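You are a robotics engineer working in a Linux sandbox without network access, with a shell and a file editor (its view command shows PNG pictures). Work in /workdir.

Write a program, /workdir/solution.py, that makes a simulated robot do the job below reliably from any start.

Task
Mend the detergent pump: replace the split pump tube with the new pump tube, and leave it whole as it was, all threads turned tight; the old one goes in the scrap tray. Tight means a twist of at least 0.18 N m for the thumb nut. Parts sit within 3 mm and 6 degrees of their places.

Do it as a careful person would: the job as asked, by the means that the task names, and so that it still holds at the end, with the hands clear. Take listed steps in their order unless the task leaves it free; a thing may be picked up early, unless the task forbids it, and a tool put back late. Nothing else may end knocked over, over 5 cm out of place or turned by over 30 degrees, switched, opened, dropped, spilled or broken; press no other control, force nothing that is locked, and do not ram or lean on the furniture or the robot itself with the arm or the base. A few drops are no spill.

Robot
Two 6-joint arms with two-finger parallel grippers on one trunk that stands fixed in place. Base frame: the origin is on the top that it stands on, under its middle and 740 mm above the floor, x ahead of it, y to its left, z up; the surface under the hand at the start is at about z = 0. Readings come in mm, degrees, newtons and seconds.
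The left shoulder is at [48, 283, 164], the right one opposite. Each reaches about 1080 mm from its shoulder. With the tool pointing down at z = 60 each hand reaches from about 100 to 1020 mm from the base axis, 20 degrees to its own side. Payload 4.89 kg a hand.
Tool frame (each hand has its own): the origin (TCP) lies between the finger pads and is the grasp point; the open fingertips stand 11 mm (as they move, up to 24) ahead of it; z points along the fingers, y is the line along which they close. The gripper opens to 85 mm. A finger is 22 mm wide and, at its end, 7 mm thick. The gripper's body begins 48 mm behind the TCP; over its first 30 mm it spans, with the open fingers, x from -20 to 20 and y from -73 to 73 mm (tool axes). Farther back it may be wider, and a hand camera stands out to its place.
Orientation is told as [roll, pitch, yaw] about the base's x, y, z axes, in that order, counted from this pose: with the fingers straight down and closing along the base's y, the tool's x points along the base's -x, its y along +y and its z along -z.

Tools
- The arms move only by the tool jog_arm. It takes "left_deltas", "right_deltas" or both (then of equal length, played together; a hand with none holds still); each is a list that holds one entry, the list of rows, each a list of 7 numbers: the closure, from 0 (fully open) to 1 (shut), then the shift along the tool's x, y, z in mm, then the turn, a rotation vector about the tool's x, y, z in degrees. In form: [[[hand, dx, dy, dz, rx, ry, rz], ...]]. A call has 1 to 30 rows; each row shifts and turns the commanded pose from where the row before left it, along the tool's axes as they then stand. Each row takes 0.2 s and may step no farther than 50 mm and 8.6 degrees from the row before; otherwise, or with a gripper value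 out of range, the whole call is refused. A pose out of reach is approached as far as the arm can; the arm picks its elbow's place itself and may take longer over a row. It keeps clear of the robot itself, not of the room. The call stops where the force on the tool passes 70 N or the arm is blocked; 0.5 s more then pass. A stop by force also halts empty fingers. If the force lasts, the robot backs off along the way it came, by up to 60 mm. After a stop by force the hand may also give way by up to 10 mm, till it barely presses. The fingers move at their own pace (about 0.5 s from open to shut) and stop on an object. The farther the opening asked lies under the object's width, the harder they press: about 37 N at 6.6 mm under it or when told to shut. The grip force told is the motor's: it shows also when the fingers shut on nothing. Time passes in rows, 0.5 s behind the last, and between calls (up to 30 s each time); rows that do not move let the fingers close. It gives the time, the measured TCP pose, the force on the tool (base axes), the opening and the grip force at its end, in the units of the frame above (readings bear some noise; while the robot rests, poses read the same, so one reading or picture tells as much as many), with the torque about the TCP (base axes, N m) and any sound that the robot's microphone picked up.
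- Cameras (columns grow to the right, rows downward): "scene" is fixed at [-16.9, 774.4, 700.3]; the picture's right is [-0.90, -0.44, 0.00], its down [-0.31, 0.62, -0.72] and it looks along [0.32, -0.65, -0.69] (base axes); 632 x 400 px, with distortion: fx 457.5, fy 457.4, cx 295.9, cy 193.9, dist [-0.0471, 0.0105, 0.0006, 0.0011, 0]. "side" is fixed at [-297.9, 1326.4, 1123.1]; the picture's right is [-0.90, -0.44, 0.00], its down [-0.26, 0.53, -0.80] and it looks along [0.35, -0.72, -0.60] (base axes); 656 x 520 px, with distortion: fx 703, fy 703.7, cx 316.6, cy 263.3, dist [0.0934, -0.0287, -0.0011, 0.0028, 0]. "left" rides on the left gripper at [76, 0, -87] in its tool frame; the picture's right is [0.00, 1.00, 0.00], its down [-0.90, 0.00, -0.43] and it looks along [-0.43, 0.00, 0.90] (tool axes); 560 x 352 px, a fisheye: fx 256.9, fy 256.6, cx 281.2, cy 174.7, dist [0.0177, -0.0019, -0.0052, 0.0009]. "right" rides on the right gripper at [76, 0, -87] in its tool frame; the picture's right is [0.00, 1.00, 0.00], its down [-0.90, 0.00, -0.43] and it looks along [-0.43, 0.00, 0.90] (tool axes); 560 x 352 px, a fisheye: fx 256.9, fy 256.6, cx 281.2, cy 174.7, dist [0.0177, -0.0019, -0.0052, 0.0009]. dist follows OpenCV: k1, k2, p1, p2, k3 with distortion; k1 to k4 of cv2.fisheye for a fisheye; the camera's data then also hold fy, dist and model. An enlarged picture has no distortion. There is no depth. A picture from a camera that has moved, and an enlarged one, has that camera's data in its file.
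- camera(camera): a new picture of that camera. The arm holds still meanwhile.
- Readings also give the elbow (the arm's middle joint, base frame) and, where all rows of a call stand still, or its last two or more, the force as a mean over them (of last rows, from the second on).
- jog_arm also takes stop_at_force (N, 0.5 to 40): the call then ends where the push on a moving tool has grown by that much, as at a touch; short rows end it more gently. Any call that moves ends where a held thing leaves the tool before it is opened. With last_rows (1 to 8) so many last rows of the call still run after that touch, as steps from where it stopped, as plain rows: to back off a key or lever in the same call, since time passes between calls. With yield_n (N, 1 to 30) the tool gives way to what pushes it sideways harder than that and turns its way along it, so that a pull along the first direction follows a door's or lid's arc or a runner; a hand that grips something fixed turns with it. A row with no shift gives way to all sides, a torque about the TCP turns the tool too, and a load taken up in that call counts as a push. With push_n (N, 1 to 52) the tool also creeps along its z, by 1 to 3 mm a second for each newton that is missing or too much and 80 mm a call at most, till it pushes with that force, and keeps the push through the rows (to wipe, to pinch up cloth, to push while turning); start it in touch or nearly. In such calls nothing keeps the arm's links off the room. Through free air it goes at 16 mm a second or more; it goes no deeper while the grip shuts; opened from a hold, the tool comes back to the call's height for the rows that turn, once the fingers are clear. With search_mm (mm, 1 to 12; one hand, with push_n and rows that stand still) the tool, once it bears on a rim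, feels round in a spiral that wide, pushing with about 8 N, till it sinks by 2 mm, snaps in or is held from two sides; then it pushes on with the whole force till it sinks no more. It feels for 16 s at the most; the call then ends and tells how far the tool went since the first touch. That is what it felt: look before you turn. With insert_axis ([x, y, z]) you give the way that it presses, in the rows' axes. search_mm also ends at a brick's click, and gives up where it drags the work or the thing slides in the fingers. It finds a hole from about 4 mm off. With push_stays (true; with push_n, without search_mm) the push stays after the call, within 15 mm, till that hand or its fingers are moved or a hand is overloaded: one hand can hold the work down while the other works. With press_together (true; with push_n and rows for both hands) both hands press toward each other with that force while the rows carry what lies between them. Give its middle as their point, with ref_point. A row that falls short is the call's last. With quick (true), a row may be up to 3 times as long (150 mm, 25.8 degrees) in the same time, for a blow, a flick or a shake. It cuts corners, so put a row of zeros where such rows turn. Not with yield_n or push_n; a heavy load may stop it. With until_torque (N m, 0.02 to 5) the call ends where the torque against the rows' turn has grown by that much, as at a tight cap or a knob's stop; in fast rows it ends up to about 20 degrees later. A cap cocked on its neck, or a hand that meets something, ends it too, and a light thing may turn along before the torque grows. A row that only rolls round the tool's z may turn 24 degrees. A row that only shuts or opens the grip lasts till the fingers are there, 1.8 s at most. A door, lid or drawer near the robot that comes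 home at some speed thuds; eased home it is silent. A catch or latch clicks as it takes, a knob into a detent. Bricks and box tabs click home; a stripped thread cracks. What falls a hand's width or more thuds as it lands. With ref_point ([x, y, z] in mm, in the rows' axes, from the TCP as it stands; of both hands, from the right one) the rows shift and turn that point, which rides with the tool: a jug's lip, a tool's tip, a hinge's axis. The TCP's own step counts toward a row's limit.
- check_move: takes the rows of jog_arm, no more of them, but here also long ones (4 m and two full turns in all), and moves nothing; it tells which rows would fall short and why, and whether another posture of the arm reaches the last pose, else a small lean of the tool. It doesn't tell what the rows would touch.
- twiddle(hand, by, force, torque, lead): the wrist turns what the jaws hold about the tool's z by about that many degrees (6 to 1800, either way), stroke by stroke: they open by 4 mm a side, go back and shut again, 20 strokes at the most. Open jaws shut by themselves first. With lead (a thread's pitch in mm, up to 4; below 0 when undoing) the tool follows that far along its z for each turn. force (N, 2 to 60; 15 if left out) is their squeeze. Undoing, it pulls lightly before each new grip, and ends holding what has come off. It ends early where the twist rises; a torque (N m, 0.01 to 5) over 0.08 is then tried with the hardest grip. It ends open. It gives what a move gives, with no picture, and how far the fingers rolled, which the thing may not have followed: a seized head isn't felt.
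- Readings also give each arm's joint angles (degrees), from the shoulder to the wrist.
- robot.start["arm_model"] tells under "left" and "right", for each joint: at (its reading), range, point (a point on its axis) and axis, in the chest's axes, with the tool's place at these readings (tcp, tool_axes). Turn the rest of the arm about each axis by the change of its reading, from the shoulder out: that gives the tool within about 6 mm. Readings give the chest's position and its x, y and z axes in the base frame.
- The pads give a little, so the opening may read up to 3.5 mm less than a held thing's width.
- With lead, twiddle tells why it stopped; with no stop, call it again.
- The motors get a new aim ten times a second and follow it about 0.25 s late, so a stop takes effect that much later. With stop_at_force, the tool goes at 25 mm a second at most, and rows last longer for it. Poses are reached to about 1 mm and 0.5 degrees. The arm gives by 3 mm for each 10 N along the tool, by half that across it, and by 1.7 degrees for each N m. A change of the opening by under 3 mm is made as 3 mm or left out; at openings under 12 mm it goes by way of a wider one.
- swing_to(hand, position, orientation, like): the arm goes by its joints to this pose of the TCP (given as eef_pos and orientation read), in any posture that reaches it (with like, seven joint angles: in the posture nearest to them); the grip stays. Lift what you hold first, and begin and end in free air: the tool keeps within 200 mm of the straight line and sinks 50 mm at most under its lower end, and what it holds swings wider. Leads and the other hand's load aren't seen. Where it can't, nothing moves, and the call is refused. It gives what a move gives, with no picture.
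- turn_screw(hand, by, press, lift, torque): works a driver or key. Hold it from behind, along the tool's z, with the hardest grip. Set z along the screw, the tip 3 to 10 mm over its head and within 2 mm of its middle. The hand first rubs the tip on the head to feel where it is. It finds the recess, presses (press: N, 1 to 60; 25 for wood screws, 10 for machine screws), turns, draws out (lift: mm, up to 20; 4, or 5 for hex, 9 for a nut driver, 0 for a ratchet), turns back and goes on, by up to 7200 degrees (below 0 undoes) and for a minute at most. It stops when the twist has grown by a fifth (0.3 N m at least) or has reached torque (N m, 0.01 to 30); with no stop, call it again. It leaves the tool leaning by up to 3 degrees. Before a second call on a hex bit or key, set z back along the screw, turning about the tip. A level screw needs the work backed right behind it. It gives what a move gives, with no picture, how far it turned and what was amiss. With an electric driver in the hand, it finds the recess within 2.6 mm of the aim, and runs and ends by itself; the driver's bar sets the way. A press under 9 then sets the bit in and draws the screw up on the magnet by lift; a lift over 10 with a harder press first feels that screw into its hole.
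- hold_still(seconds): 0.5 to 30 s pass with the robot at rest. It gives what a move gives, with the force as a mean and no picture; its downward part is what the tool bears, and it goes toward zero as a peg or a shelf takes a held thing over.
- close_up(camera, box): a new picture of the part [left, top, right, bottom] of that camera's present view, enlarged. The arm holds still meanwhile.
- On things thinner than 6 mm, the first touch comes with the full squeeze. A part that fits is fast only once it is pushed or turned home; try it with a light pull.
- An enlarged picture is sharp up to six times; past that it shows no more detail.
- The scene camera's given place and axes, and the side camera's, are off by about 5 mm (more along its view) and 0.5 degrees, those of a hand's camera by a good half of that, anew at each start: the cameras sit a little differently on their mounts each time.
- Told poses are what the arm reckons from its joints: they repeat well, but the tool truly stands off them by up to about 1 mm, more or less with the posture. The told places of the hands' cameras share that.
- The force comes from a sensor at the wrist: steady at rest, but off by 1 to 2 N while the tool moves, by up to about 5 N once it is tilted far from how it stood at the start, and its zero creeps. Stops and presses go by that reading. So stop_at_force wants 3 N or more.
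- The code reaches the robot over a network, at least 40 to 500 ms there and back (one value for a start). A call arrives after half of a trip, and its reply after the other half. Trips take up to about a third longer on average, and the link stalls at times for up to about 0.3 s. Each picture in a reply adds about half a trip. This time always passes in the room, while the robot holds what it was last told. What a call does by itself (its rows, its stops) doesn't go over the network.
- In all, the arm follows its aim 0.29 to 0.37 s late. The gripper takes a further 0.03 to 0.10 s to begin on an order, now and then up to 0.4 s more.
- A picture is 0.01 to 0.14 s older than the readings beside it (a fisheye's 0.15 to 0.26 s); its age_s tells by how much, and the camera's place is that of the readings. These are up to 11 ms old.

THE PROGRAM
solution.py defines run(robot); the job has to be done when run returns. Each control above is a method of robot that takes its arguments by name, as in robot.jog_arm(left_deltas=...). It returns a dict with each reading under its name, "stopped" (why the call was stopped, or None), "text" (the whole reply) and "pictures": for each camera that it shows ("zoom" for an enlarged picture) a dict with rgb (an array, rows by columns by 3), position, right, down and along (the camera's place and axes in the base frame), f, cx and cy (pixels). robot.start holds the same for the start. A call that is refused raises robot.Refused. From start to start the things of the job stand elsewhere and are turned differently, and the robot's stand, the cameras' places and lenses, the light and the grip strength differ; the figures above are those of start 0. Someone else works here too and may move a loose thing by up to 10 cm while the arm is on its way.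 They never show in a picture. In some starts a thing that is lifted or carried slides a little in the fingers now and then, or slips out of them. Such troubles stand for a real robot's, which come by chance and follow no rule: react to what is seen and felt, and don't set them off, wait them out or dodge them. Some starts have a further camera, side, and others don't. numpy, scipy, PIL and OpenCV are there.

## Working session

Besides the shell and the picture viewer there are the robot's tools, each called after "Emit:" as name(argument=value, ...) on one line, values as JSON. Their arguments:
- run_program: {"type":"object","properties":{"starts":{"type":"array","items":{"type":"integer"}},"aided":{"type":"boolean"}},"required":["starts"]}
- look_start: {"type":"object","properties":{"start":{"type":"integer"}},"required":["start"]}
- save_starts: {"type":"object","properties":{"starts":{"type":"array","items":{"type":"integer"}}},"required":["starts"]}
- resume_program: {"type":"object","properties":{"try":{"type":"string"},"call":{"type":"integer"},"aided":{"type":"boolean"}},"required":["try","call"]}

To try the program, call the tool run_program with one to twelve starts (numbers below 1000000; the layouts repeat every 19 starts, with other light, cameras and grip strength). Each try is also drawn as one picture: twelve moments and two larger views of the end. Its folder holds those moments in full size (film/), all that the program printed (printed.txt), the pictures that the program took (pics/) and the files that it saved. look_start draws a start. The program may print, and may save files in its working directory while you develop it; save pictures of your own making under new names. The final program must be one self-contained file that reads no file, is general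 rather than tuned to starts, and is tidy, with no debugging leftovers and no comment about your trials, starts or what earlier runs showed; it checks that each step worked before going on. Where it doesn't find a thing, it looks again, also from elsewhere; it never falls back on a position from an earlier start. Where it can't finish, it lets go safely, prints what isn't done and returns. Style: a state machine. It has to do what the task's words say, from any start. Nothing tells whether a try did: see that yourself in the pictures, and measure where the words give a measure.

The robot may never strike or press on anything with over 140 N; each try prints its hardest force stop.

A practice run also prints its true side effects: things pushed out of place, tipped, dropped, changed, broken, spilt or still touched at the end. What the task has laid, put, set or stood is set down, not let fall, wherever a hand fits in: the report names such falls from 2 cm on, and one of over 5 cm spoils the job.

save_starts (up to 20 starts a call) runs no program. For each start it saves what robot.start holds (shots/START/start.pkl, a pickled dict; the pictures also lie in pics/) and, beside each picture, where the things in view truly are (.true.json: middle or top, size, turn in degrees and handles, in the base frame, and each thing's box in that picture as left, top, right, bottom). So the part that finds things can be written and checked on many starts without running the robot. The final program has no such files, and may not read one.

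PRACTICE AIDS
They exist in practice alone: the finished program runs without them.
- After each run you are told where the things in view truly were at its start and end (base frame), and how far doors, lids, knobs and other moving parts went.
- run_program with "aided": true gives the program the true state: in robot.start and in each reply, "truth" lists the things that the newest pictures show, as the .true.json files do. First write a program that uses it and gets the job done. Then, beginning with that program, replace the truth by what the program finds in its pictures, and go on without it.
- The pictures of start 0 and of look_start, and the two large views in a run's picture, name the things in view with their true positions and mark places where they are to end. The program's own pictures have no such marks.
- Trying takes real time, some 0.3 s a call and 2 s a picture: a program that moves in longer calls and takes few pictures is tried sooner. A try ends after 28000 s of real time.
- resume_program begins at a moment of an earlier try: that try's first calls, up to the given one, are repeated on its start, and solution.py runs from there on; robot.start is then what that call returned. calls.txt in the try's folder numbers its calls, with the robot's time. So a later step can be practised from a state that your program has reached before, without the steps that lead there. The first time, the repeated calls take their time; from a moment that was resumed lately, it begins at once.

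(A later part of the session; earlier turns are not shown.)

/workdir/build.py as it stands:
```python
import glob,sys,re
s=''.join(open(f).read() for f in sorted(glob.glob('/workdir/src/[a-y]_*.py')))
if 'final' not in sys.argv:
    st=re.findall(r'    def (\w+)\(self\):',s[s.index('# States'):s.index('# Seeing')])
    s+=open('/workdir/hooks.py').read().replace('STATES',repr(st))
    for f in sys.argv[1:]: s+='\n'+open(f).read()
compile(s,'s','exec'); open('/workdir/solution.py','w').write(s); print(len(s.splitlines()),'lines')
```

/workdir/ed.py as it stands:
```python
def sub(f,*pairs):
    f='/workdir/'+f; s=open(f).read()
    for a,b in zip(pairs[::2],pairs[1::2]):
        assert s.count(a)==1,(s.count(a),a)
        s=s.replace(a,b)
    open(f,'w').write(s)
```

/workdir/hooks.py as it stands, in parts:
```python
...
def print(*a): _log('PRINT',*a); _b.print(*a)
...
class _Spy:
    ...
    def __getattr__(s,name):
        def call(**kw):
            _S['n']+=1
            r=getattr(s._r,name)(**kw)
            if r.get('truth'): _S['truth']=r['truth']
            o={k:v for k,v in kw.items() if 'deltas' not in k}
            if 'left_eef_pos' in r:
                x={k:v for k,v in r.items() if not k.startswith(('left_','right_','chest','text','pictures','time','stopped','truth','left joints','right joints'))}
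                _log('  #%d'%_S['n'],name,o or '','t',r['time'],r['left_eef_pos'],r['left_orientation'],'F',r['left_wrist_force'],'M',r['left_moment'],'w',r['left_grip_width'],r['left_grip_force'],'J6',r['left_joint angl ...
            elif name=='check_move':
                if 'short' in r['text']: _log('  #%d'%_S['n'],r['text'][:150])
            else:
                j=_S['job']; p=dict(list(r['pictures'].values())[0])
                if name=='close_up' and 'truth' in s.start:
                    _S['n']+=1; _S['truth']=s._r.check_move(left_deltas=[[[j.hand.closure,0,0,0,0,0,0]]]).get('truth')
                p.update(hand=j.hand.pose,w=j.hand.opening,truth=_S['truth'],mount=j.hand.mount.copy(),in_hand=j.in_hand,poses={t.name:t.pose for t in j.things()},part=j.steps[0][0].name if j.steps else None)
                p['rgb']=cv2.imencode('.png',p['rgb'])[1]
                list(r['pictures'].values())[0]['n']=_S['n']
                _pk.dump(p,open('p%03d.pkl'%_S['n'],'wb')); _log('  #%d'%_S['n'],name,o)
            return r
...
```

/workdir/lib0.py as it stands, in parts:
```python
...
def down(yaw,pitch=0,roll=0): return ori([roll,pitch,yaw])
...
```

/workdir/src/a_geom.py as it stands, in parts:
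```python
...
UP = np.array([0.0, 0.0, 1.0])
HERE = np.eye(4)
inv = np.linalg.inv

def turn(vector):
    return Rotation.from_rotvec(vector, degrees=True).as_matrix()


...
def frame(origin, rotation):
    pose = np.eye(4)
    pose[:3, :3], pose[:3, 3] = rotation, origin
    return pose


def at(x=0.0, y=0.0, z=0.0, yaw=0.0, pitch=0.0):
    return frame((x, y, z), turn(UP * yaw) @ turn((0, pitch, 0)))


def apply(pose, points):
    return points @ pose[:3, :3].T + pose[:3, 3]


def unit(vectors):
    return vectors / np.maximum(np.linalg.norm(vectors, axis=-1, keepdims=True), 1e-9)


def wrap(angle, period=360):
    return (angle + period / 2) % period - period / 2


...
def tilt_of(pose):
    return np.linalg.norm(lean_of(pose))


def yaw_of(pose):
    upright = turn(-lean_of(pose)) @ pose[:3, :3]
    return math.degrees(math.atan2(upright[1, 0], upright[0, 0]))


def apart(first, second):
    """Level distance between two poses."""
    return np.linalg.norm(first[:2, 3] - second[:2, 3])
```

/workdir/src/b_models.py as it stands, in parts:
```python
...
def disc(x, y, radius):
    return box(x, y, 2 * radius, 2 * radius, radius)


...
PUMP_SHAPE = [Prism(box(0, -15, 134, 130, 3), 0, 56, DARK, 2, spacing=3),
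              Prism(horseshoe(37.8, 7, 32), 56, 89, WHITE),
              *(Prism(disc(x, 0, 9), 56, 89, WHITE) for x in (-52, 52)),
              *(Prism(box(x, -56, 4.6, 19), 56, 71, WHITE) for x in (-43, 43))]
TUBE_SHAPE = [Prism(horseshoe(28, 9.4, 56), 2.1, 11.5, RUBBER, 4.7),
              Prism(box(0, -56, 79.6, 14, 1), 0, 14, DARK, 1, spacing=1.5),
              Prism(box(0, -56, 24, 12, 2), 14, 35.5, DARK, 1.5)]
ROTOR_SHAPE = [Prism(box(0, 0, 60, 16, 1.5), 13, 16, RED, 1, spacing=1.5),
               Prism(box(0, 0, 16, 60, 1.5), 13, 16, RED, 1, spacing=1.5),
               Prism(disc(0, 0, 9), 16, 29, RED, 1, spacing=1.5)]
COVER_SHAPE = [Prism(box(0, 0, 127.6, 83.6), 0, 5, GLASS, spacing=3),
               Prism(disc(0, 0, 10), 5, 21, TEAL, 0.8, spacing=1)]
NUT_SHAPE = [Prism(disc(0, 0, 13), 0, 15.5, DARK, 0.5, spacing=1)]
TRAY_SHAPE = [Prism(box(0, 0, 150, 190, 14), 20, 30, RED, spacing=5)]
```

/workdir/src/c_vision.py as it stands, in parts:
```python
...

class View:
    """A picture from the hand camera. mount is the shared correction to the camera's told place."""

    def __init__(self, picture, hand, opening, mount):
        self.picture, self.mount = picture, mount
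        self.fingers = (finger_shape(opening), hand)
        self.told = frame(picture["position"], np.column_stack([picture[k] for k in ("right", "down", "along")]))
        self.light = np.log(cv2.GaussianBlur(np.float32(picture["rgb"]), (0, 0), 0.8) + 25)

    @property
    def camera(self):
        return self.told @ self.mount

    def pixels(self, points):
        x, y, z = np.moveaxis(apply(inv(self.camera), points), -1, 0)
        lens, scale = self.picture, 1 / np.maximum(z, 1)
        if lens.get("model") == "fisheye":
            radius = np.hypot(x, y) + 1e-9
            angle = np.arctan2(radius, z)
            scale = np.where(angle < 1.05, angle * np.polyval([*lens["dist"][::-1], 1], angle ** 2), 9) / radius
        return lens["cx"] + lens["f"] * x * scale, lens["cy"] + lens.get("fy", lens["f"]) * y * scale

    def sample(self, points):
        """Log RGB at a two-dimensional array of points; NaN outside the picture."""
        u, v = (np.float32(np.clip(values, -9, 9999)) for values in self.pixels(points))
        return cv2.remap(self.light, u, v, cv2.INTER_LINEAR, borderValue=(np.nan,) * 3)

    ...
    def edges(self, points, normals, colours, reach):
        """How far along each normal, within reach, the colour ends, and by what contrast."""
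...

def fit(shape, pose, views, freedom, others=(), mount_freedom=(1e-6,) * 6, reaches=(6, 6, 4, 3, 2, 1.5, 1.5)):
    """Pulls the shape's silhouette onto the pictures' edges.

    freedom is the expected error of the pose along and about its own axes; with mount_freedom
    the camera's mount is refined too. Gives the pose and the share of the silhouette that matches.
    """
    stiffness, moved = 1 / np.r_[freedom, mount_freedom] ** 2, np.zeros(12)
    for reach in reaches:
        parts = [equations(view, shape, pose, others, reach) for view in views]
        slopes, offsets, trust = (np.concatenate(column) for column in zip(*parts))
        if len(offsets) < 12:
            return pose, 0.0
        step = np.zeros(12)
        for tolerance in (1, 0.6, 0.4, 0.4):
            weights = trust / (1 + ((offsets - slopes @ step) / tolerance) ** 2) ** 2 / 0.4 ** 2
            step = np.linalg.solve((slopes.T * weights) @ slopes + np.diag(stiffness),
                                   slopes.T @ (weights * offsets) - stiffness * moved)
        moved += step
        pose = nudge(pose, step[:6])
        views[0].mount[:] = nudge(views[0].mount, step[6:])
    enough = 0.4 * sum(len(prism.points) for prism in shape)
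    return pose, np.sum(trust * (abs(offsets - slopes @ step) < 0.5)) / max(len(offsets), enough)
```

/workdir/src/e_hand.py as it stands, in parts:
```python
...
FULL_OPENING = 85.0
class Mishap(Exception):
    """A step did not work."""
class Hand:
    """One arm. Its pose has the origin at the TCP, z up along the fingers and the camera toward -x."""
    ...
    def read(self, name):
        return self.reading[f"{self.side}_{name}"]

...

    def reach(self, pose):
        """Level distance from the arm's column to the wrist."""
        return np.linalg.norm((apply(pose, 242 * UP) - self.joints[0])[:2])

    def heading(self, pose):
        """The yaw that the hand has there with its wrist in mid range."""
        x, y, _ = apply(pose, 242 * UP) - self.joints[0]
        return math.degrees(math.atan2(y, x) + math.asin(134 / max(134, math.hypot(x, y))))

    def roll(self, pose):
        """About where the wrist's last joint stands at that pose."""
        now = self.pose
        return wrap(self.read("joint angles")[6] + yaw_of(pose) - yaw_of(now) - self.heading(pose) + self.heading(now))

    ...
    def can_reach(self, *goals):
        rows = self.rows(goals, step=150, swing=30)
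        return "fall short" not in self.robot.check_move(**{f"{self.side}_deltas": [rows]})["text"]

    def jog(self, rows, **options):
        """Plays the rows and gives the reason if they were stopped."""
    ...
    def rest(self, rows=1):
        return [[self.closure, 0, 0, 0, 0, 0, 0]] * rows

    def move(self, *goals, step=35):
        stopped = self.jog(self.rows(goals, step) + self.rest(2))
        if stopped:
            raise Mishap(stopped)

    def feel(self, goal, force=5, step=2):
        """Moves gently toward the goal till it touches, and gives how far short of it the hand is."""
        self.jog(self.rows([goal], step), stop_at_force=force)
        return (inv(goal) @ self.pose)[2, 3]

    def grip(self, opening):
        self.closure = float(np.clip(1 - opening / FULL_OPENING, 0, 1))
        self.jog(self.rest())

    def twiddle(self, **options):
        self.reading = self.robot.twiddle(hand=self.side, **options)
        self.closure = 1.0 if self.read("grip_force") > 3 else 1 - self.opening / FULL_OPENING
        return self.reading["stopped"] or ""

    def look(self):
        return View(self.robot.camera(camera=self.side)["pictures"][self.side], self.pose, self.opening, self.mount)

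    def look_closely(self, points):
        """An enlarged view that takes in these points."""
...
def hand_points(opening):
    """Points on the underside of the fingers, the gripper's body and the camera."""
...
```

View /workdir/v/a.png

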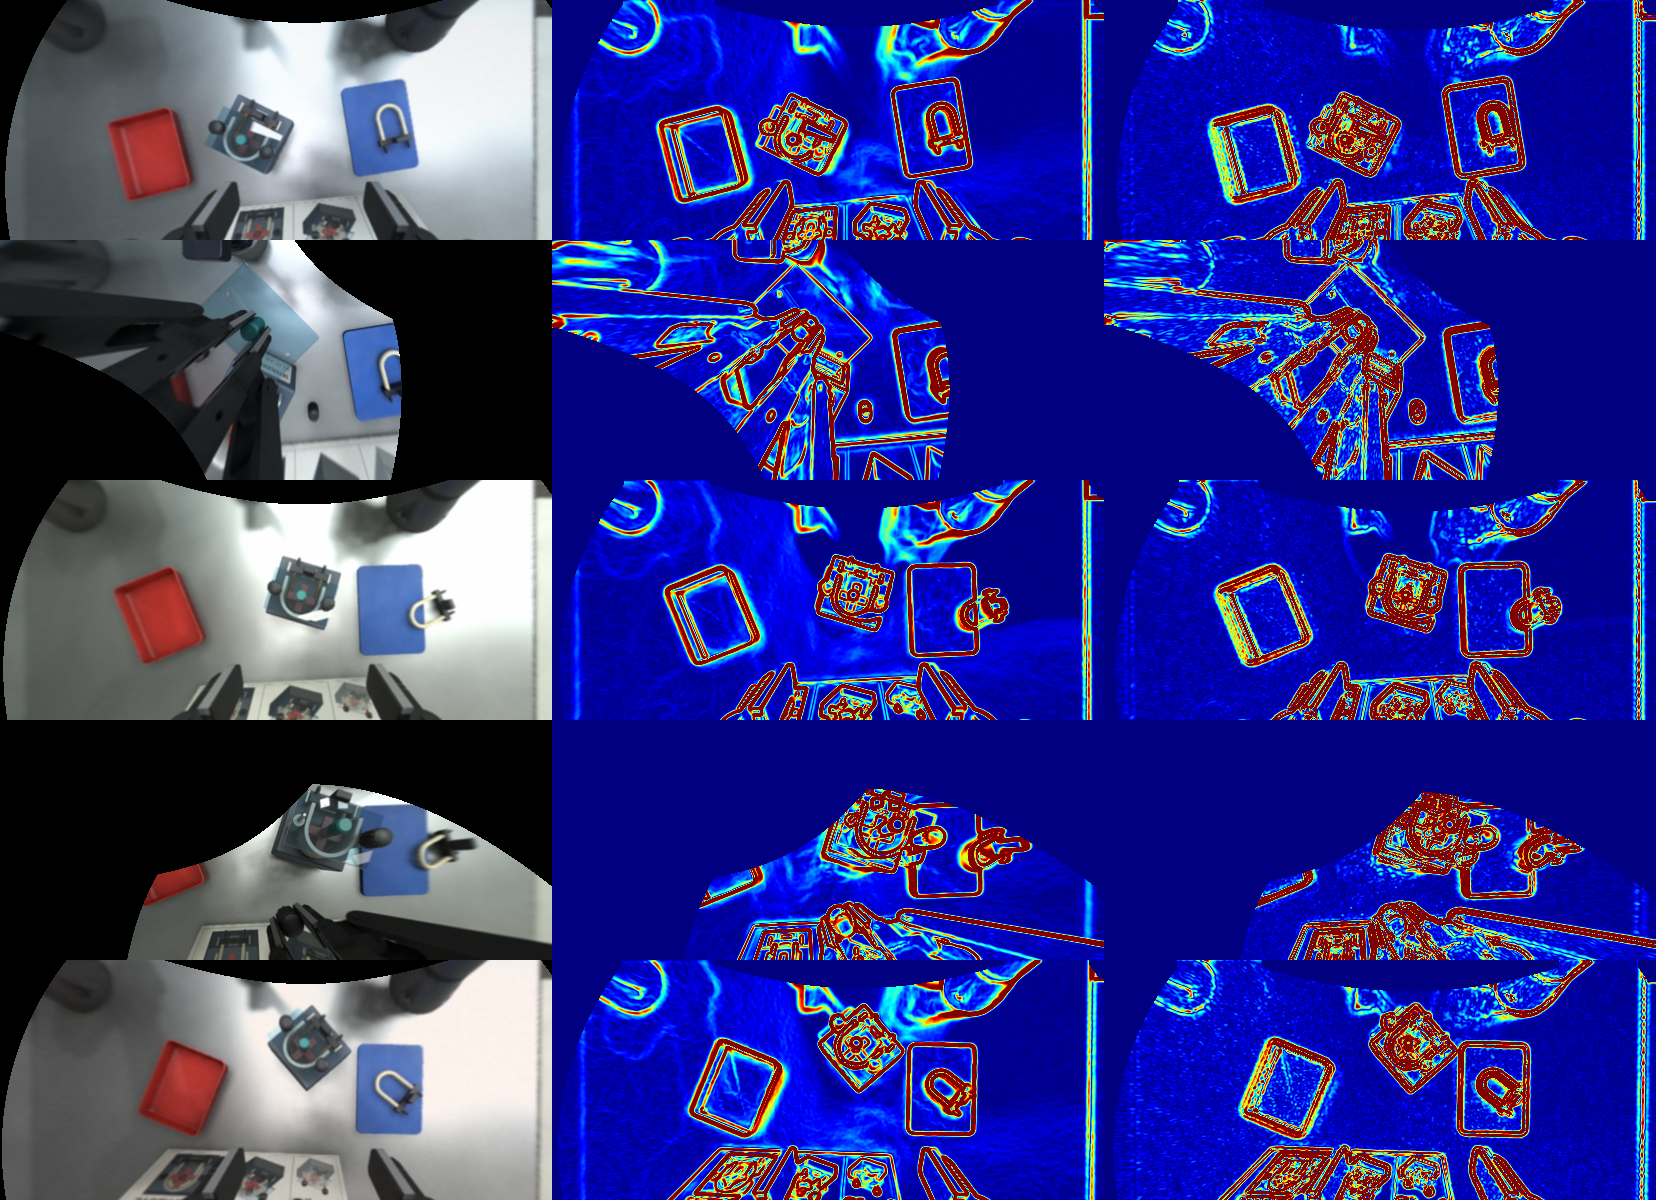

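```bash
cd /workdir && cat > src/d_search.py <<'E'
CELL = 2.5
BENCH_CELLS = np.moveaxis(np.mgrid[0:600:CELL, -560:760:CELL, 0:1], 0, -1)[:, :, 0]


def search(shape, views, centre, span, symmetry, count=4):
    """The likeliest level poses of a shape within span of the centre, with its foot at that height."""
    margin = 48
    half = np.int32(np.array(span) / CELL)
    rows, columns = 2 * half
    x, y = half + margin
    cells = np.moveaxis(np.mgrid[-x:x, -y:y, 0:1], 0, -1)[:, :, 0] * CELL + centre
    yaws = np.arange(0, symmetry, 6)
    scores = np.zeros((len(yaws), rows, columns), np.float32)
    nearest = np.argmin([np.linalg.norm(cells - view.camera[:3, 3], axis=2) for view in views], axis=0)
    for prism in shape:
        level = cells + (prism.top - prism.fillet) * UP
        plane = np.float32(np.choose(nearest, [view.sample(level) @ prism.colour for view in views]))
        picks = np.linspace(0, len(prism.points) - 1, min(40, len(prism.points) // 3)).astype(int)
        pairs = np.stack([prism.points[picks] + (prism.fillet + side) * prism.normals[picks] for side in (-3, 4)], 1)
        for score, yaw in zip(scores, yaws):
            for (i, j, _), (k, m, _) in np.rint(pairs @ turn(UP * yaw).T / CELL).astype(int) + margin:
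                contrast = plane[i:i + rows, j:j + columns] - plane[k:k + rows, m:m + columns]
                score += np.fmin(np.fmax(contrast, -0.5), 1.5)
    best, poses = scores.max(axis=0), []
    for _ in range(count):
        i, j = np.unravel_index(best.argmax(), best.shape)
        poses.append(at(*cells[i + margin, j + margin], yaws[scores[:, i, j].argmax()]))
        cv2.circle(best, (int(j), int(i)), 6, -1e9, -1)
    return poses


def bare_bench(view, solids):
    """The cells of the bench that the view shows, and those that are grey and without sharp edges."""
    fine, coarse = (cv2.GaussianBlur(view.sample(BENCH_CELLS), (0, 0), blur) for blur in (0.8, 1.6))
    detail = abs(fine - coarse).max(axis=2)
    shown = np.isfinite(detail) & (unit(view.camera[:3, 3] - BENCH_CELLS)[..., 2] > 0.75)
    hidden = np.zeros(shown.shape, np.uint8)
    hidden[shown] = view.hidden(BENCH_CELLS[shown], solids, clear=False)
    return shown & (cv2.dilate(hidden, np.ones((9, 9))) == 0), (detail < 0.03) & (np.ptp(coarse, axis=2) < 0.4)


E
cat > src/f_job.py <<'E'
# ----------------------------------------------------------------------- job

TRAVEL_HEIGHT, CARRY_HEIGHT, SURVEY_HEIGHT = 155, 180, 320
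FARTHEST = 435
BENCH, TRAY, SEAT = "on the bench", "in the scrap tray", "on the pump"
THREAD_LENGTH, THREAD_PITCH = 6.0, 1.0
TIGHT = 0.25

# Expected errors of a pose along and about its own axes (mm, degrees).
STANDING = (8, 8, 0.01, 0.01, 0.01, 8)
ANYHOW = (8, 8, 6, 10, 10, 8)
SEATED = (1.5, 1.5, 2, 2, 2, 4)
HELD = (1, 1, 4, 2, 2, 5)
MOUNT = (3, 3, 6, 0.3, 0.3, 0.3)


class Thing:
    """match is the share of its silhouette that has to be seen for it to count as found."""

    def __init__(self, name, shape, symmetry, match):
        self.name, self.shape, self.symmetry, self.match = name, shape, symmetry, match
        self.rim = np.vstack([prism.points + prism.fillet * prism.normals for prism in shape])
        self.middle = (self.rim.min(axis=0) + self.rim.max(axis=0)) / 2
        self.radius = np.linalg.norm(self.rim - self.middle, axis=1).max()
        self.height = max(prism.top for prism in shape)
        self.pose, self.place = None, BENCH

    def bounds(self, pose, margin):
        rim = self.rim + margin * unit(self.rim - self.middle)
        return apply(pose, np.vstack([rim, rim + self.height * UP]))


class Part(Thing):
    """seat is its pose on the pump, entry how far above that it first meets the pump, and
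    grasps are (hand pose, width between the fingers, dislike). Its place is None where it lies anyhow."""

    def __init__(self, name, shape, symmetry, match, seat, entry, grasps, place=SEAT):
        super().__init__(name, shape, symmetry, match)
        self.seat, self.entry, self.grasps, self.place = seat, entry, grasps, place
        self.threaded = shape is NUT_SHAPE


def tube(name, place):
    grasps = [(at(0, -56, 44, yaw), width, dislike)
              for yaw, width, dislike in ((0, 12, 0), (180, 12, 0), (90, 24, 150), (270, 24, 150))]
    return Part(name, TUBE_SHAPE, 360, 0.45, at(z=56), 33, grasps, place)


def nut(name, x):
    grasps = [(at(0, 0, 26.5, yaw), 26.3, 0) for yaw in range(0, 360, 30)]
    return Part(name, NUT_SHAPE, 1, 0.65, at(x, 0, 94), 11, grasps)


class Job:
    """A state machine: each state is a method that gives the next one, or None at the end."""

    def __init__(self, robot):
        self.robot = robot
        self.hand, self.idle_hand = Hand(robot, "left"), Hand(robot, "right")
        self.pump = Thing("pump", PUMP_SHAPE, 360, 0.55)
        self.tray = Thing("scrap tray", TRAY_SHAPE, 180, 0.6)
        self.old_tube, self.new_tube = tube("split tube", SEAT), tube("new tube", None)
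        rotor = Part("rotor", ROTOR_SHAPE, 90, 0.55, at(z=58), 19,
                     [(at(0, 0, 41.5, yaw), 18, 0) for yaw in range(0, 360, 45)])
        cover = Part("cover", COVER_SHAPE, 180, 0.55, at(z=89), 16,
                     [(at(0, 0, 30.5, yaw), 20, 0 if yaw % 180 == 90 else 200) for yaw in range(0, 360, 45)])
        nuts = [nut("first thumb nut", 52), nut("second thumb nut", -52)]
        self.parts = [self.old_tube, self.new_tube, rotor, cover, *nuts]
        self.steps = [*((part, BENCH) for part in (*nuts, cover, rotor)), (self.old_tube, TRAY),
                      *((part, SEAT) for part in (self.new_tube, rotor, cover, *nuts))]
        self.part, self.destination = self.steps[0]
        self.in_hand = None
        self.bare = np.zeros(BENCH_CELLS.shape[:2], bool)
        self.retry, self.mishaps = self.get_bearings, 0

    def run(self):
        state = self.prepare
        while state:
            try:
                state = state()
            except (Mishap, self.robot.Refused) as mishap:
                print(f"Trouble in {state.__name__} ({self.part.name}): {mishap}")
                self.mishaps += 1
                state = None if state == self.withdraw else self.recover if self.mishaps < 6 else self.withdraw
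        for part, destination in self.steps:
            print(f"Not done: putting the {part.name} {destination}.")

    # States

    def prepare(self):
        """Swings the right forearm up out of the way and raises the left hand."""
        idle = self.idle_hand
        elbow, axis = idle.joints[3], np.array(idle.model["axis"][3])
        idle.move(frame(elbow, turn(-45 * axis)) @ at(*-elbow) @ idle.pose)
        x, y, z = self.hand.pose[:3, 3]
        self.hand.move(at(x - 30, y, max(z, SURVEY_HEIGHT + 20)), at(400, y, SURVEY_HEIGHT + 10))
        return self.get_bearings

    def get_bearings(self):
        """Finds the pump, the tray, the new tube and the bare bench; each new attempt looks from elsewhere."""
        x = 400 - 20 * self.mishaps
        views = self.survey([(x, y - 15 * self.mishaps) for y in (400, 140, -120)])
        for thing in (self.pump, self.tray, self.new_tube):
            found = self.candidates(thing, views, (300, 100, 0), (220, 560))
            if not found:
                raise Mishap(f"the {thing.name} is not to be seen")
            self.note(thing, found[0][1])
        self.map_bench(views)
        return self.calibrate

    def calibrate(self):
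        """Measures how the camera sits on the hand, from views all round the pump."""
        pump, hand, views = self.pump, self.hand, []
        for yaw, z in ((0, 200), (-120, 200), (-120, 145), (0, 145), (120, 145), (120, 200)):
            x, y, _ = apply(pump.pose, pump.middle)
            hand.move(at(x, y, z, hand.heading(pump.pose) + yaw) @ at(15))
            views.append(hand.look_closely(pump.bounds(pump.pose, 10)))
            hand.mount[:] = np.eye(4)
            self.note(pump, fit(pump.shape, pump.pose, views, STANDING, self.solids(pump), FAR, MOUNT)[0])
            if fit(pump.shape, pump.pose, views[-1:], FIXED, self.solids(pump), NEAR)[1] < pump.match:
                hand.mount[:] = np.eye(4)
                raise Mishap("the pump is not where it seemed to be")
        self.retry, self.mishaps = self.find, 0
        return self.find

    def find(self):
        self.hand.closure = 0.0
        self.locate(self.pump if self.part.place == SEAT else self.part)
        return self.take

    def take(self):
        part, hand = self.part, self.hand
        grasp, width = self.choose_grasp()
        hand.closure = 1 - (width + 16) / FULL_OPENING
        self.travel(at(z=40) @ part.pose @ grasp)
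        self.confirm(self.pump if part.place == SEAT else part)
        goal = part.pose @ grasp
        if hand.feel(at(z=24) @ goal, goal, force=6, step=4) > 5:
            raise Mishap("the fingers met something")
        hand.grip(0)
        if abs(hand.opening - width) > 3.5:
            raise Mishap("it is not between the fingers")
        self.in_hand = at(y=-(inv(hand.pose) @ goal)[1, 3]) @ inv(hand.pose) @ part.pose
        on_stud = part.threaded and apart(part.pose, self.pump.pose @ part.seat) < 3
        return self.unscrew if on_stud else self.lift

    def unscrew(self):
        for _ in range(7):
            if "come off" in self.hand.twiddle(by=-1800, lead=-THREAD_PITCH, force=20, torque=0.6):
                self.hand.grip(0)
                return self.lift
        self.release()
        raise Mishap("it does not come off its stud")

    def lift(self):
        part, hand = self.part, self.hand
        start, part.place = hand.pose, None
        if hand.feel(at(z=part.entry + 5) @ start, force=9, step=5) < -4:
            self.check_hold()
            hand.feel(start)
            self.release()
            raise Mishap("it does not come free")
        return self.carry

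    def carry(self):
        self.rise()
        self.measure_hold()
        if self.destination == BENCH or tilt_of(self.in_hand) > 15:
            return self.set_aside
        return self.discard if self.destination == TRAY else self.insert

    def set_aside(self):
        self.set_down(self.choose_spot(), BENCH)
        return self.advance if self.destination == BENCH else self.find

    def discard(self):
        self.locate(self.tray)
        spots = [self.tray.pose @ at(z=4, yaw=yaw) @ at(*-self.part.middle) for yaw in (0, 180)]
        spot = min(spots, key=lambda spot: abs(self.hand.roll(spot @ inv(self.in_hand))))
        self.travel(at(z=45) @ spot @ inv(self.in_hand))
        self.set_down(spot, TRAY)
        return self.check_tray

    def check_tray(self):
        self.hand.closure = 0.0
        if not self.lies_in_tray(self.part):
            raise Mishap("it is not in the tray")
        return self.advance

    def insert(self):
        part, hand = self.part, self.hand
        self.locate(self.pump)
        self.measure_hold()
        seat = self.pump.pose @ part.seat
        if part.threaded:
            seat = at(*seat[:3, 3], hand.heading(seat) + yaw_of(self.in_hand))
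        goal = seat @ inv(self.in_hand)
        self.travel(at(z=part.entry + 18) @ goal)
        self.push_home(at(z=THREAD_LENGTH * part.threaded) @ goal)
        self.release()
        part.place = SEAT
        return self.tighten if part.threaded else self.check_seat

    def tighten(self):
        part, hand = self.part, self.hand
        self.locate(self.pump)
        home = at(*part.pose[:3, 3], hand.heading(part.pose)) @ at(z=27.5)
        self.travel(at(z=30) @ home)
        left = THREAD_LENGTH
        for _ in range(6):
            if hand.feel(at(*home[:2, 3], home[2, 3] + left, yaw_of(hand.pose)), step=4) > 4:
                break
            if hand.twiddle(by=1800, lead=THREAD_PITCH, force=20, torque=TIGHT + 0.05) and hand.holds_twist(TIGHT):
                self.rise()
                return self.check_seat
            left = max(0, left - 2.5)
        part.place = None
        raise Mishap("it does not turn tight")

    def check_seat(self):
        self.hand.closure = 0.0
        if not self.is_seated(self.part, self.locate(self.pump)):
            self.part.place = None
            raise Mishap("it does not sit in its place")
        return self.advance

    def advance(self):
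        self.steps.pop(0)
        self.mishaps = 0
        if self.steps:
            self.part, self.destination = self.steps[0]
        return self.find if self.steps else self.withdraw

    def recover(self):
        """Backs away, then goes on with what is still held or begins the step again."""
        hand = self.hand
        if self.in_hand is not None and not hand.holding:
            self.part.pose, self.part.place, self.in_hand = hand.pose @ self.in_hand, None, None
        if self.in_hand is None:
            hand.grip(hand.opening + 8)
        hand.feel(at(z=35) @ hand.pose, force=12, step=5)
        self.rise()
        if self.in_hand is None:
            return self.retry
        return self.carry if self.mishaps % 2 else self.set_aside

    def withdraw(self):
        """Sets down whatever is still held and takes the hand clear."""
        hand = self.hand
        self.rise()
        if self.in_hand is not None and hand.holding:
            self.set_down(self.choose_spot(), BENCH)
        hand.closure = 0.0
        hand.move(at(z=SURVEY_HEIGHT - hand.pose[2, 3]) @ hand.pose)
        return None

    # Seeing

    def things(self, but=None):
        if self.in_hand is not None:
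            self.part.pose = self.hand.pose @ self.in_hand
        return [thing for thing in (self.pump, self.tray, *self.parts) if thing.pose is not None and thing is not but]

    def solids(self, but=None):
        return [(thing.shape, thing.pose) for thing in self.things(but) if thing is not self.tray]

    def note(self, thing, pose):
        thing.pose = pose
        if thing is self.pump:
            for part in self.parts:
                if part.place == SEAT:
                    part.pose = pose @ part.seat

    def survey(self, places):
        views = []
        for x, y in places:
            self.travel(at(x, y, SURVEY_HEIGHT, pitch=22))
            views.append(self.hand.look())
        return views

    def map_bench(self, views):
        for view in views:
            shown, bare = bare_bench(view, self.solids())
            self.bare[shown] = bare[shown]

    def candidates(self, thing, views, centre, span):
        """Poses at which the views agree on seeing the thing, as (match, pose)."""
        twins = [other.pose for other in self.things(thing) if other.shape is thing.shape]
        freedom = ANYHOW if isinstance(thing, Part) else STANDING
        found = []
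        for guess in search(thing.shape, views, centre, span, thing.symmetry):
            pose, match = fit(thing.shape, guess, views, freedom, self.solids(thing), ROUGH)
            if match > thing.match - 0.2 and all(apart(pose, twin) > 18 for twin in twins):
                found.append((match, pose))
        return found

    def viewpoint(self, thing, pose, aside):
        """A pose above the thing; near the arm's column the hand has to lean in from outside."""
        x, y, z = apply(pose, thing.middle + thing.height * UP)
        lowest = TRAVEL_HEIGHT if self.in_hand is None else CARRY_HEIGHT
        above = at(x, y, max(z + 45 + 0.7 * thing.radius, lowest))
        if self.hand.reach(above) < 250:
            x, y, _ = above[:3, 3] - self.hand.joints[0]
            return above @ at(yaw=math.degrees(math.atan2(y, x))) @ at(45, aside, pitch=22)
        return above @ at(yaw=self.hand.heading(above) + aside) @ at(0.3 * thing.radius)

    def inspect(self, thing, guess, freedom):
        """Goes to look at the thing where it is thought to be; gives the views if it is there."""
        views = []
        for aside in (0,) if freedom is STANDING else (-35, 35):
            self.travel(self.viewpoint(thing, guess, aside))
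            views.append(self.hand.look_closely(thing.bounds(guess, 12)))
        pose, match = fit(thing.shape, guess, views, freedom, self.solids(thing), FAR)
        if match < thing.match:
            return None
        self.note(thing, pose)
        return views

    def locate(self, thing):
        """Measures where the thing is, searching round its last place if it has gone from there."""
        if thing.pose[2, 3] < 20 or thing.place:
            views = self.inspect(thing, thing.pose, STANDING if thing.place else ANYHOW)
            if views:
                return views
        x, y, _ = apply(thing.pose, thing.middle)
        movable = isinstance(thing, Part)
        if movable:
            thing.place = None
        for shift in (40, -30):
            views = self.survey([(np.clip(x + shift, 260, 400), y + aside) for aside in (90, 0, -90)])
            found = [candidate for z in ((0, 56, 75, 94) if movable else (0,))
                     for candidate in self.candidates(thing, views, (x, y, z), (160, 160))]
            for _, guess in sorted(found, key=lambda candidate: -candidate[0])[:2]:
                twist = yaw_of(thing.pose) - yaw_of(guess)
                guess = guess @ at(yaw=twist - wrap(twist, thing.symmetry))
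                close_views = guess[0, 3] < FARTHEST + 60 and self.inspect(thing, guess, ANYHOW if movable else STANDING)
                if close_views:
                    self.map_bench(views)
                    return close_views
        raise Mishap(f"the {thing.name} is not to be seen")

    def confirm(self, thing):
        """A last look from where the hand is."""
        view = self.hand.look_closely(thing.bounds(thing.pose, 8))
        pose, match = fit(thing.shape, thing.pose, [view], STANDING, self.solids(thing), NEAR)
        if match < thing.match - 0.1:
            raise Mishap(f"the {thing.name} has moved")
        self.note(thing, pose)

    def check_hold(self):
        if not self.hand.holding:
            raise Mishap("it slipped out of the fingers")

    def measure_hold(self):
        part, hand = self.part, self.hand
        self.check_hold()
        guess = hand.pose @ self.in_hand
        view = hand.look_closely(part.bounds(guess, 10))
        pose, match = fit(part.shape, guess, [view], HELD, (), FAR)
        if match > part.match - 0.1:
            self.in_hand = inv(hand.pose) @ pose

    def is_seated(self, part, views):
        pose, match = fit(part.shape, part.pose, views, SEATED, self.solids(part), NEAR)
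        error = inv(part.pose) @ pose
        return (match > part.match - 0.1 and np.linalg.norm(error[:3, 3]) < 3
                and tilt_of(error) < 3 and abs(yaw_of(error)) < 5)

    def lies_in_tray(self, part):
        self.locate(self.tray)
        self.locate(part)
        x, y, z = apply(inv(self.tray.pose), part.bounds(part.pose, 0)).T
        return TRAY_SHAPE[0].plan(x, y).max() < 0

    # Moving

    def route(self, goal):
        """Up, across and down."""
        start = self.hand.pose
        if apart(start, goal) < 3 and abs(wrap(yaw_of(start) - yaw_of(goal))) < 5:
            return [goal]
        height = TRAVEL_HEIGHT if self.in_hand is None else CARRY_HEIGHT
        return [at(z=height - pose[2, 3]) @ pose for pose in (start, goal) if pose[2, 3] < height - 5] + [goal]

    def travel(self, goal):
        self.hand.move(*self.route(goal))

    def rise(self):
        height = TRAVEL_HEIGHT if self.in_hand is None else CARRY_HEIGHT
        self.hand.move(at(z=max(0, height - self.hand.pose[2, 3])) @ self.hand.pose)

    def clearance(self, goal, opening):
        """How near the hand comes to other things on its way down to the goal."""
        points = apply(goal, hand_points(opening))
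        gaps = []
        for thing in self.things(but=self.part):
            x, y, z = apply(inv(thing.pose), points).T
            gaps += [np.maximum(prism.plan(x, y), z - prism.top).min() for prism in thing.shape]
        return min(gaps)

    def choose_grasp(self):
        """The hand's pose on the part, and the width there. It leans only where it cannot reach upright."""
        part, hand = self.part, self.hand
        options = []
        for upright, width, dislike in part.grasps:
            for lean in (0, 33):
                grasp = upright @ at(z=-15, pitch=lean) @ at(z=15)
                goal = part.pose @ grasp
                rolls = [abs(hand.roll(goal))]
                if self.destination == SEAT and not part.threaded and not lean:
                    rolls.append(abs(hand.roll(self.pump.pose @ part.seat @ grasp)))
                crowding = max(0, 6 - self.clearance(goal, width + 16))
                if max(rolls) < 160 and hand.reach(goal) > 255:
                    options.append((max(rolls) + (500 if lean else dislike) + 100 * crowding, grasp, width))
        for _, grasp, width in sorted(options, key=lambda option: option[0]):
            if hand.can_reach(*self.route(at(z=-5) @ part.pose @ grasp)):
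                return grasp, width
        raise Mishap("no grasp is in reach")

    def choose_spot(self):
        """A pose for the held part on bare bench near the pump."""
        part, hand = self.part, self.hand
        cells, free = BENCH_CELLS[..., :2], np.uint8(self.bare)
        for thing in self.things(but=part):
            outline = (thing.bounds(thing.pose, 30 if thing is self.pump else 0)[:, :2] - cells[0, 0]) / CELL
            cv2.fillConvexPoly(free, cv2.convexHull(np.int32(outline[:, ::-1])), 0)
        need = max(part.radius + 3, 42)
        room = cv2.distanceTransform(free, cv2.DIST_L2, 5) * CELL - need
        reach = np.linalg.norm(cells - hand.joints[0, :2], axis=2)
        cost = np.linalg.norm(cells - self.pump.pose[:2, 3], axis=2) - 4 * np.minimum(room, 10) + 300 * (reach > 720)
        cost[(room < 0) | (reach < 290 + np.linalg.norm(part.middle))] = np.inf
        cost[(cells[..., 0] < 75 + need) | (cells[..., 0] > FARTHEST - part.radius)] = np.inf
        while np.isfinite(cost.min()):
            x, y = cells[np.unravel_index(cost.argmin(), cost.shape)]
            goals = [at(x, y, 0, yaw) @ at(*-part.middle) @ inv(self.in_hand) for yaw in range(0, 360, 15)]
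            goal = min(goals, key=lambda goal: abs(hand.roll(goal)) + 20 * max(0, 20 - self.clearance(goal, 45)))
            if self.clearance(goal, 45) > 8 and hand.can_reach(*self.route(at(z=-8) @ goal)):
                return goal @ self.in_hand
            cost[np.linalg.norm(cells - (x, y), axis=2) < 30] = np.inf
        raise Mishap("there is no room on the bench")

    def set_down(self, spot, place):
        part, goal = self.part, spot @ inv(self.in_hand)
        self.travel(at(z=45) @ goal)
        short = self.hand.feel(at(z=-8) @ goal, force=4, step=3)
        self.check_hold()
        if short > 22:
            raise Mishap("something lies under it")
        self.release()
        part.pose, part.place = at(*part.pose[:2, 3], spot[2, 3], yaw_of(part.pose)), place

    def push_home(self, goal):
        """Lowers the held part into its seat, giving way where a chamfer pushes it aside."""
        hand = self.hand
        unloaded = np.array(hand.read("wrist_force"))
        depth = goal[2, 3] - 4
        hand.feel(at(z=-4) @ goal, step=2.5)
        for attempt in range(4):
            self.check_hold()
            if attempt == 3:
                hand.jog(hand.rest(5), push_n=8, search_mm=3)
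            x, y, _ = 0.2 * (hand.read("wrist_force") - unloaded)
            if hand.feel(at(x, y) @ hand.pose, at(x, y, depth - hand.pose[2, 3]) @ hand.pose, force=9) < 6.5:
                return
        raise Mishap("it does not go home")

    def release(self):
        hand = self.hand
        self.part.pose, self.in_hand = hand.pose @ self.in_hand, None
        hand.grip(hand.opening + 14)
        self.rise()


def run(robot):
    Job(robot).run()
E
python3 - <<'E'
from ed import sub
sub('src/a_geom.py',"HERE = np.eye(4)\n","")
sub('src/b_models.py',"disc(0, 0, 13), 0, 15.5","disc(0, 0, 13.1), 0, 15.5")
sub('src/c_vision.py',"others=(), mount_freedom=(1e-6,) * 6, reaches=(6, 6, 4, 3, 2, 1.5, 1.5)):","others, reaches, mount_freedom=FIXED):",
"class View:","""FIXED = (1e-6,) * 6

# How far edges are sought in each round of a fit (mm).
ROUGH = (10, 10, 7, 7, 5)
FAR = (8, 6, 6, 4, 3, 2, 1.5, 1.5)
NEAR = (3, 2, 1.5, 1.5)


class View:""",
"** 2) ** 2 / 0.4 ** 2","** 2) ** 2 * 150 * len(views) / len(offsets)")
sub('src/e_hand.py','''    def feel(self, goal, force=5, step=2):
        """Moves gently toward the goal till it touches, and gives how far short of it the hand is."""
        self.jog(self.rows([goal], step), stop_at_force=force)
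        return (inv(goal) @ self.pose)[2, 3]
''','''    def feel(self, *goals, force=5, step=2):
        """Moves gently till it touches, and gives how far above the last goal the hand then is."""
        self.jog(self.rows(goals, step), stop_at_force=force)
        return self.pose[2, 3] - goals[-1][2, 3]
''','''    def reach(self, pose):''','''    @property
    def holding(self):
        return self.opening > 6 and self.read("grip_force") > 3

    def reach(self, pose):''','''    def look(self):''','''    def holds_twist(self, twist):
        """Grips, turns clockwise in small steps and lets go; tells whether this twist was reached."""
        unloaded, opening, reached = self.read("moment")[2], self.opening, False
        self.grip(0)
        for _ in range(15):
            self.jog([[self.closure, 0, 0, 0, 0, 0, 2]])
            reached = self.read("moment")[2] - unloaded >= twist
            if reached:
                break
        self.grip(opening)
        return reached

    def look(self):''')
sub('hooks.py',"if not k.startswith(('left_',","if not k.startswith(('head','left_',")
E
python3 build.py
```

```text
959 lines
```

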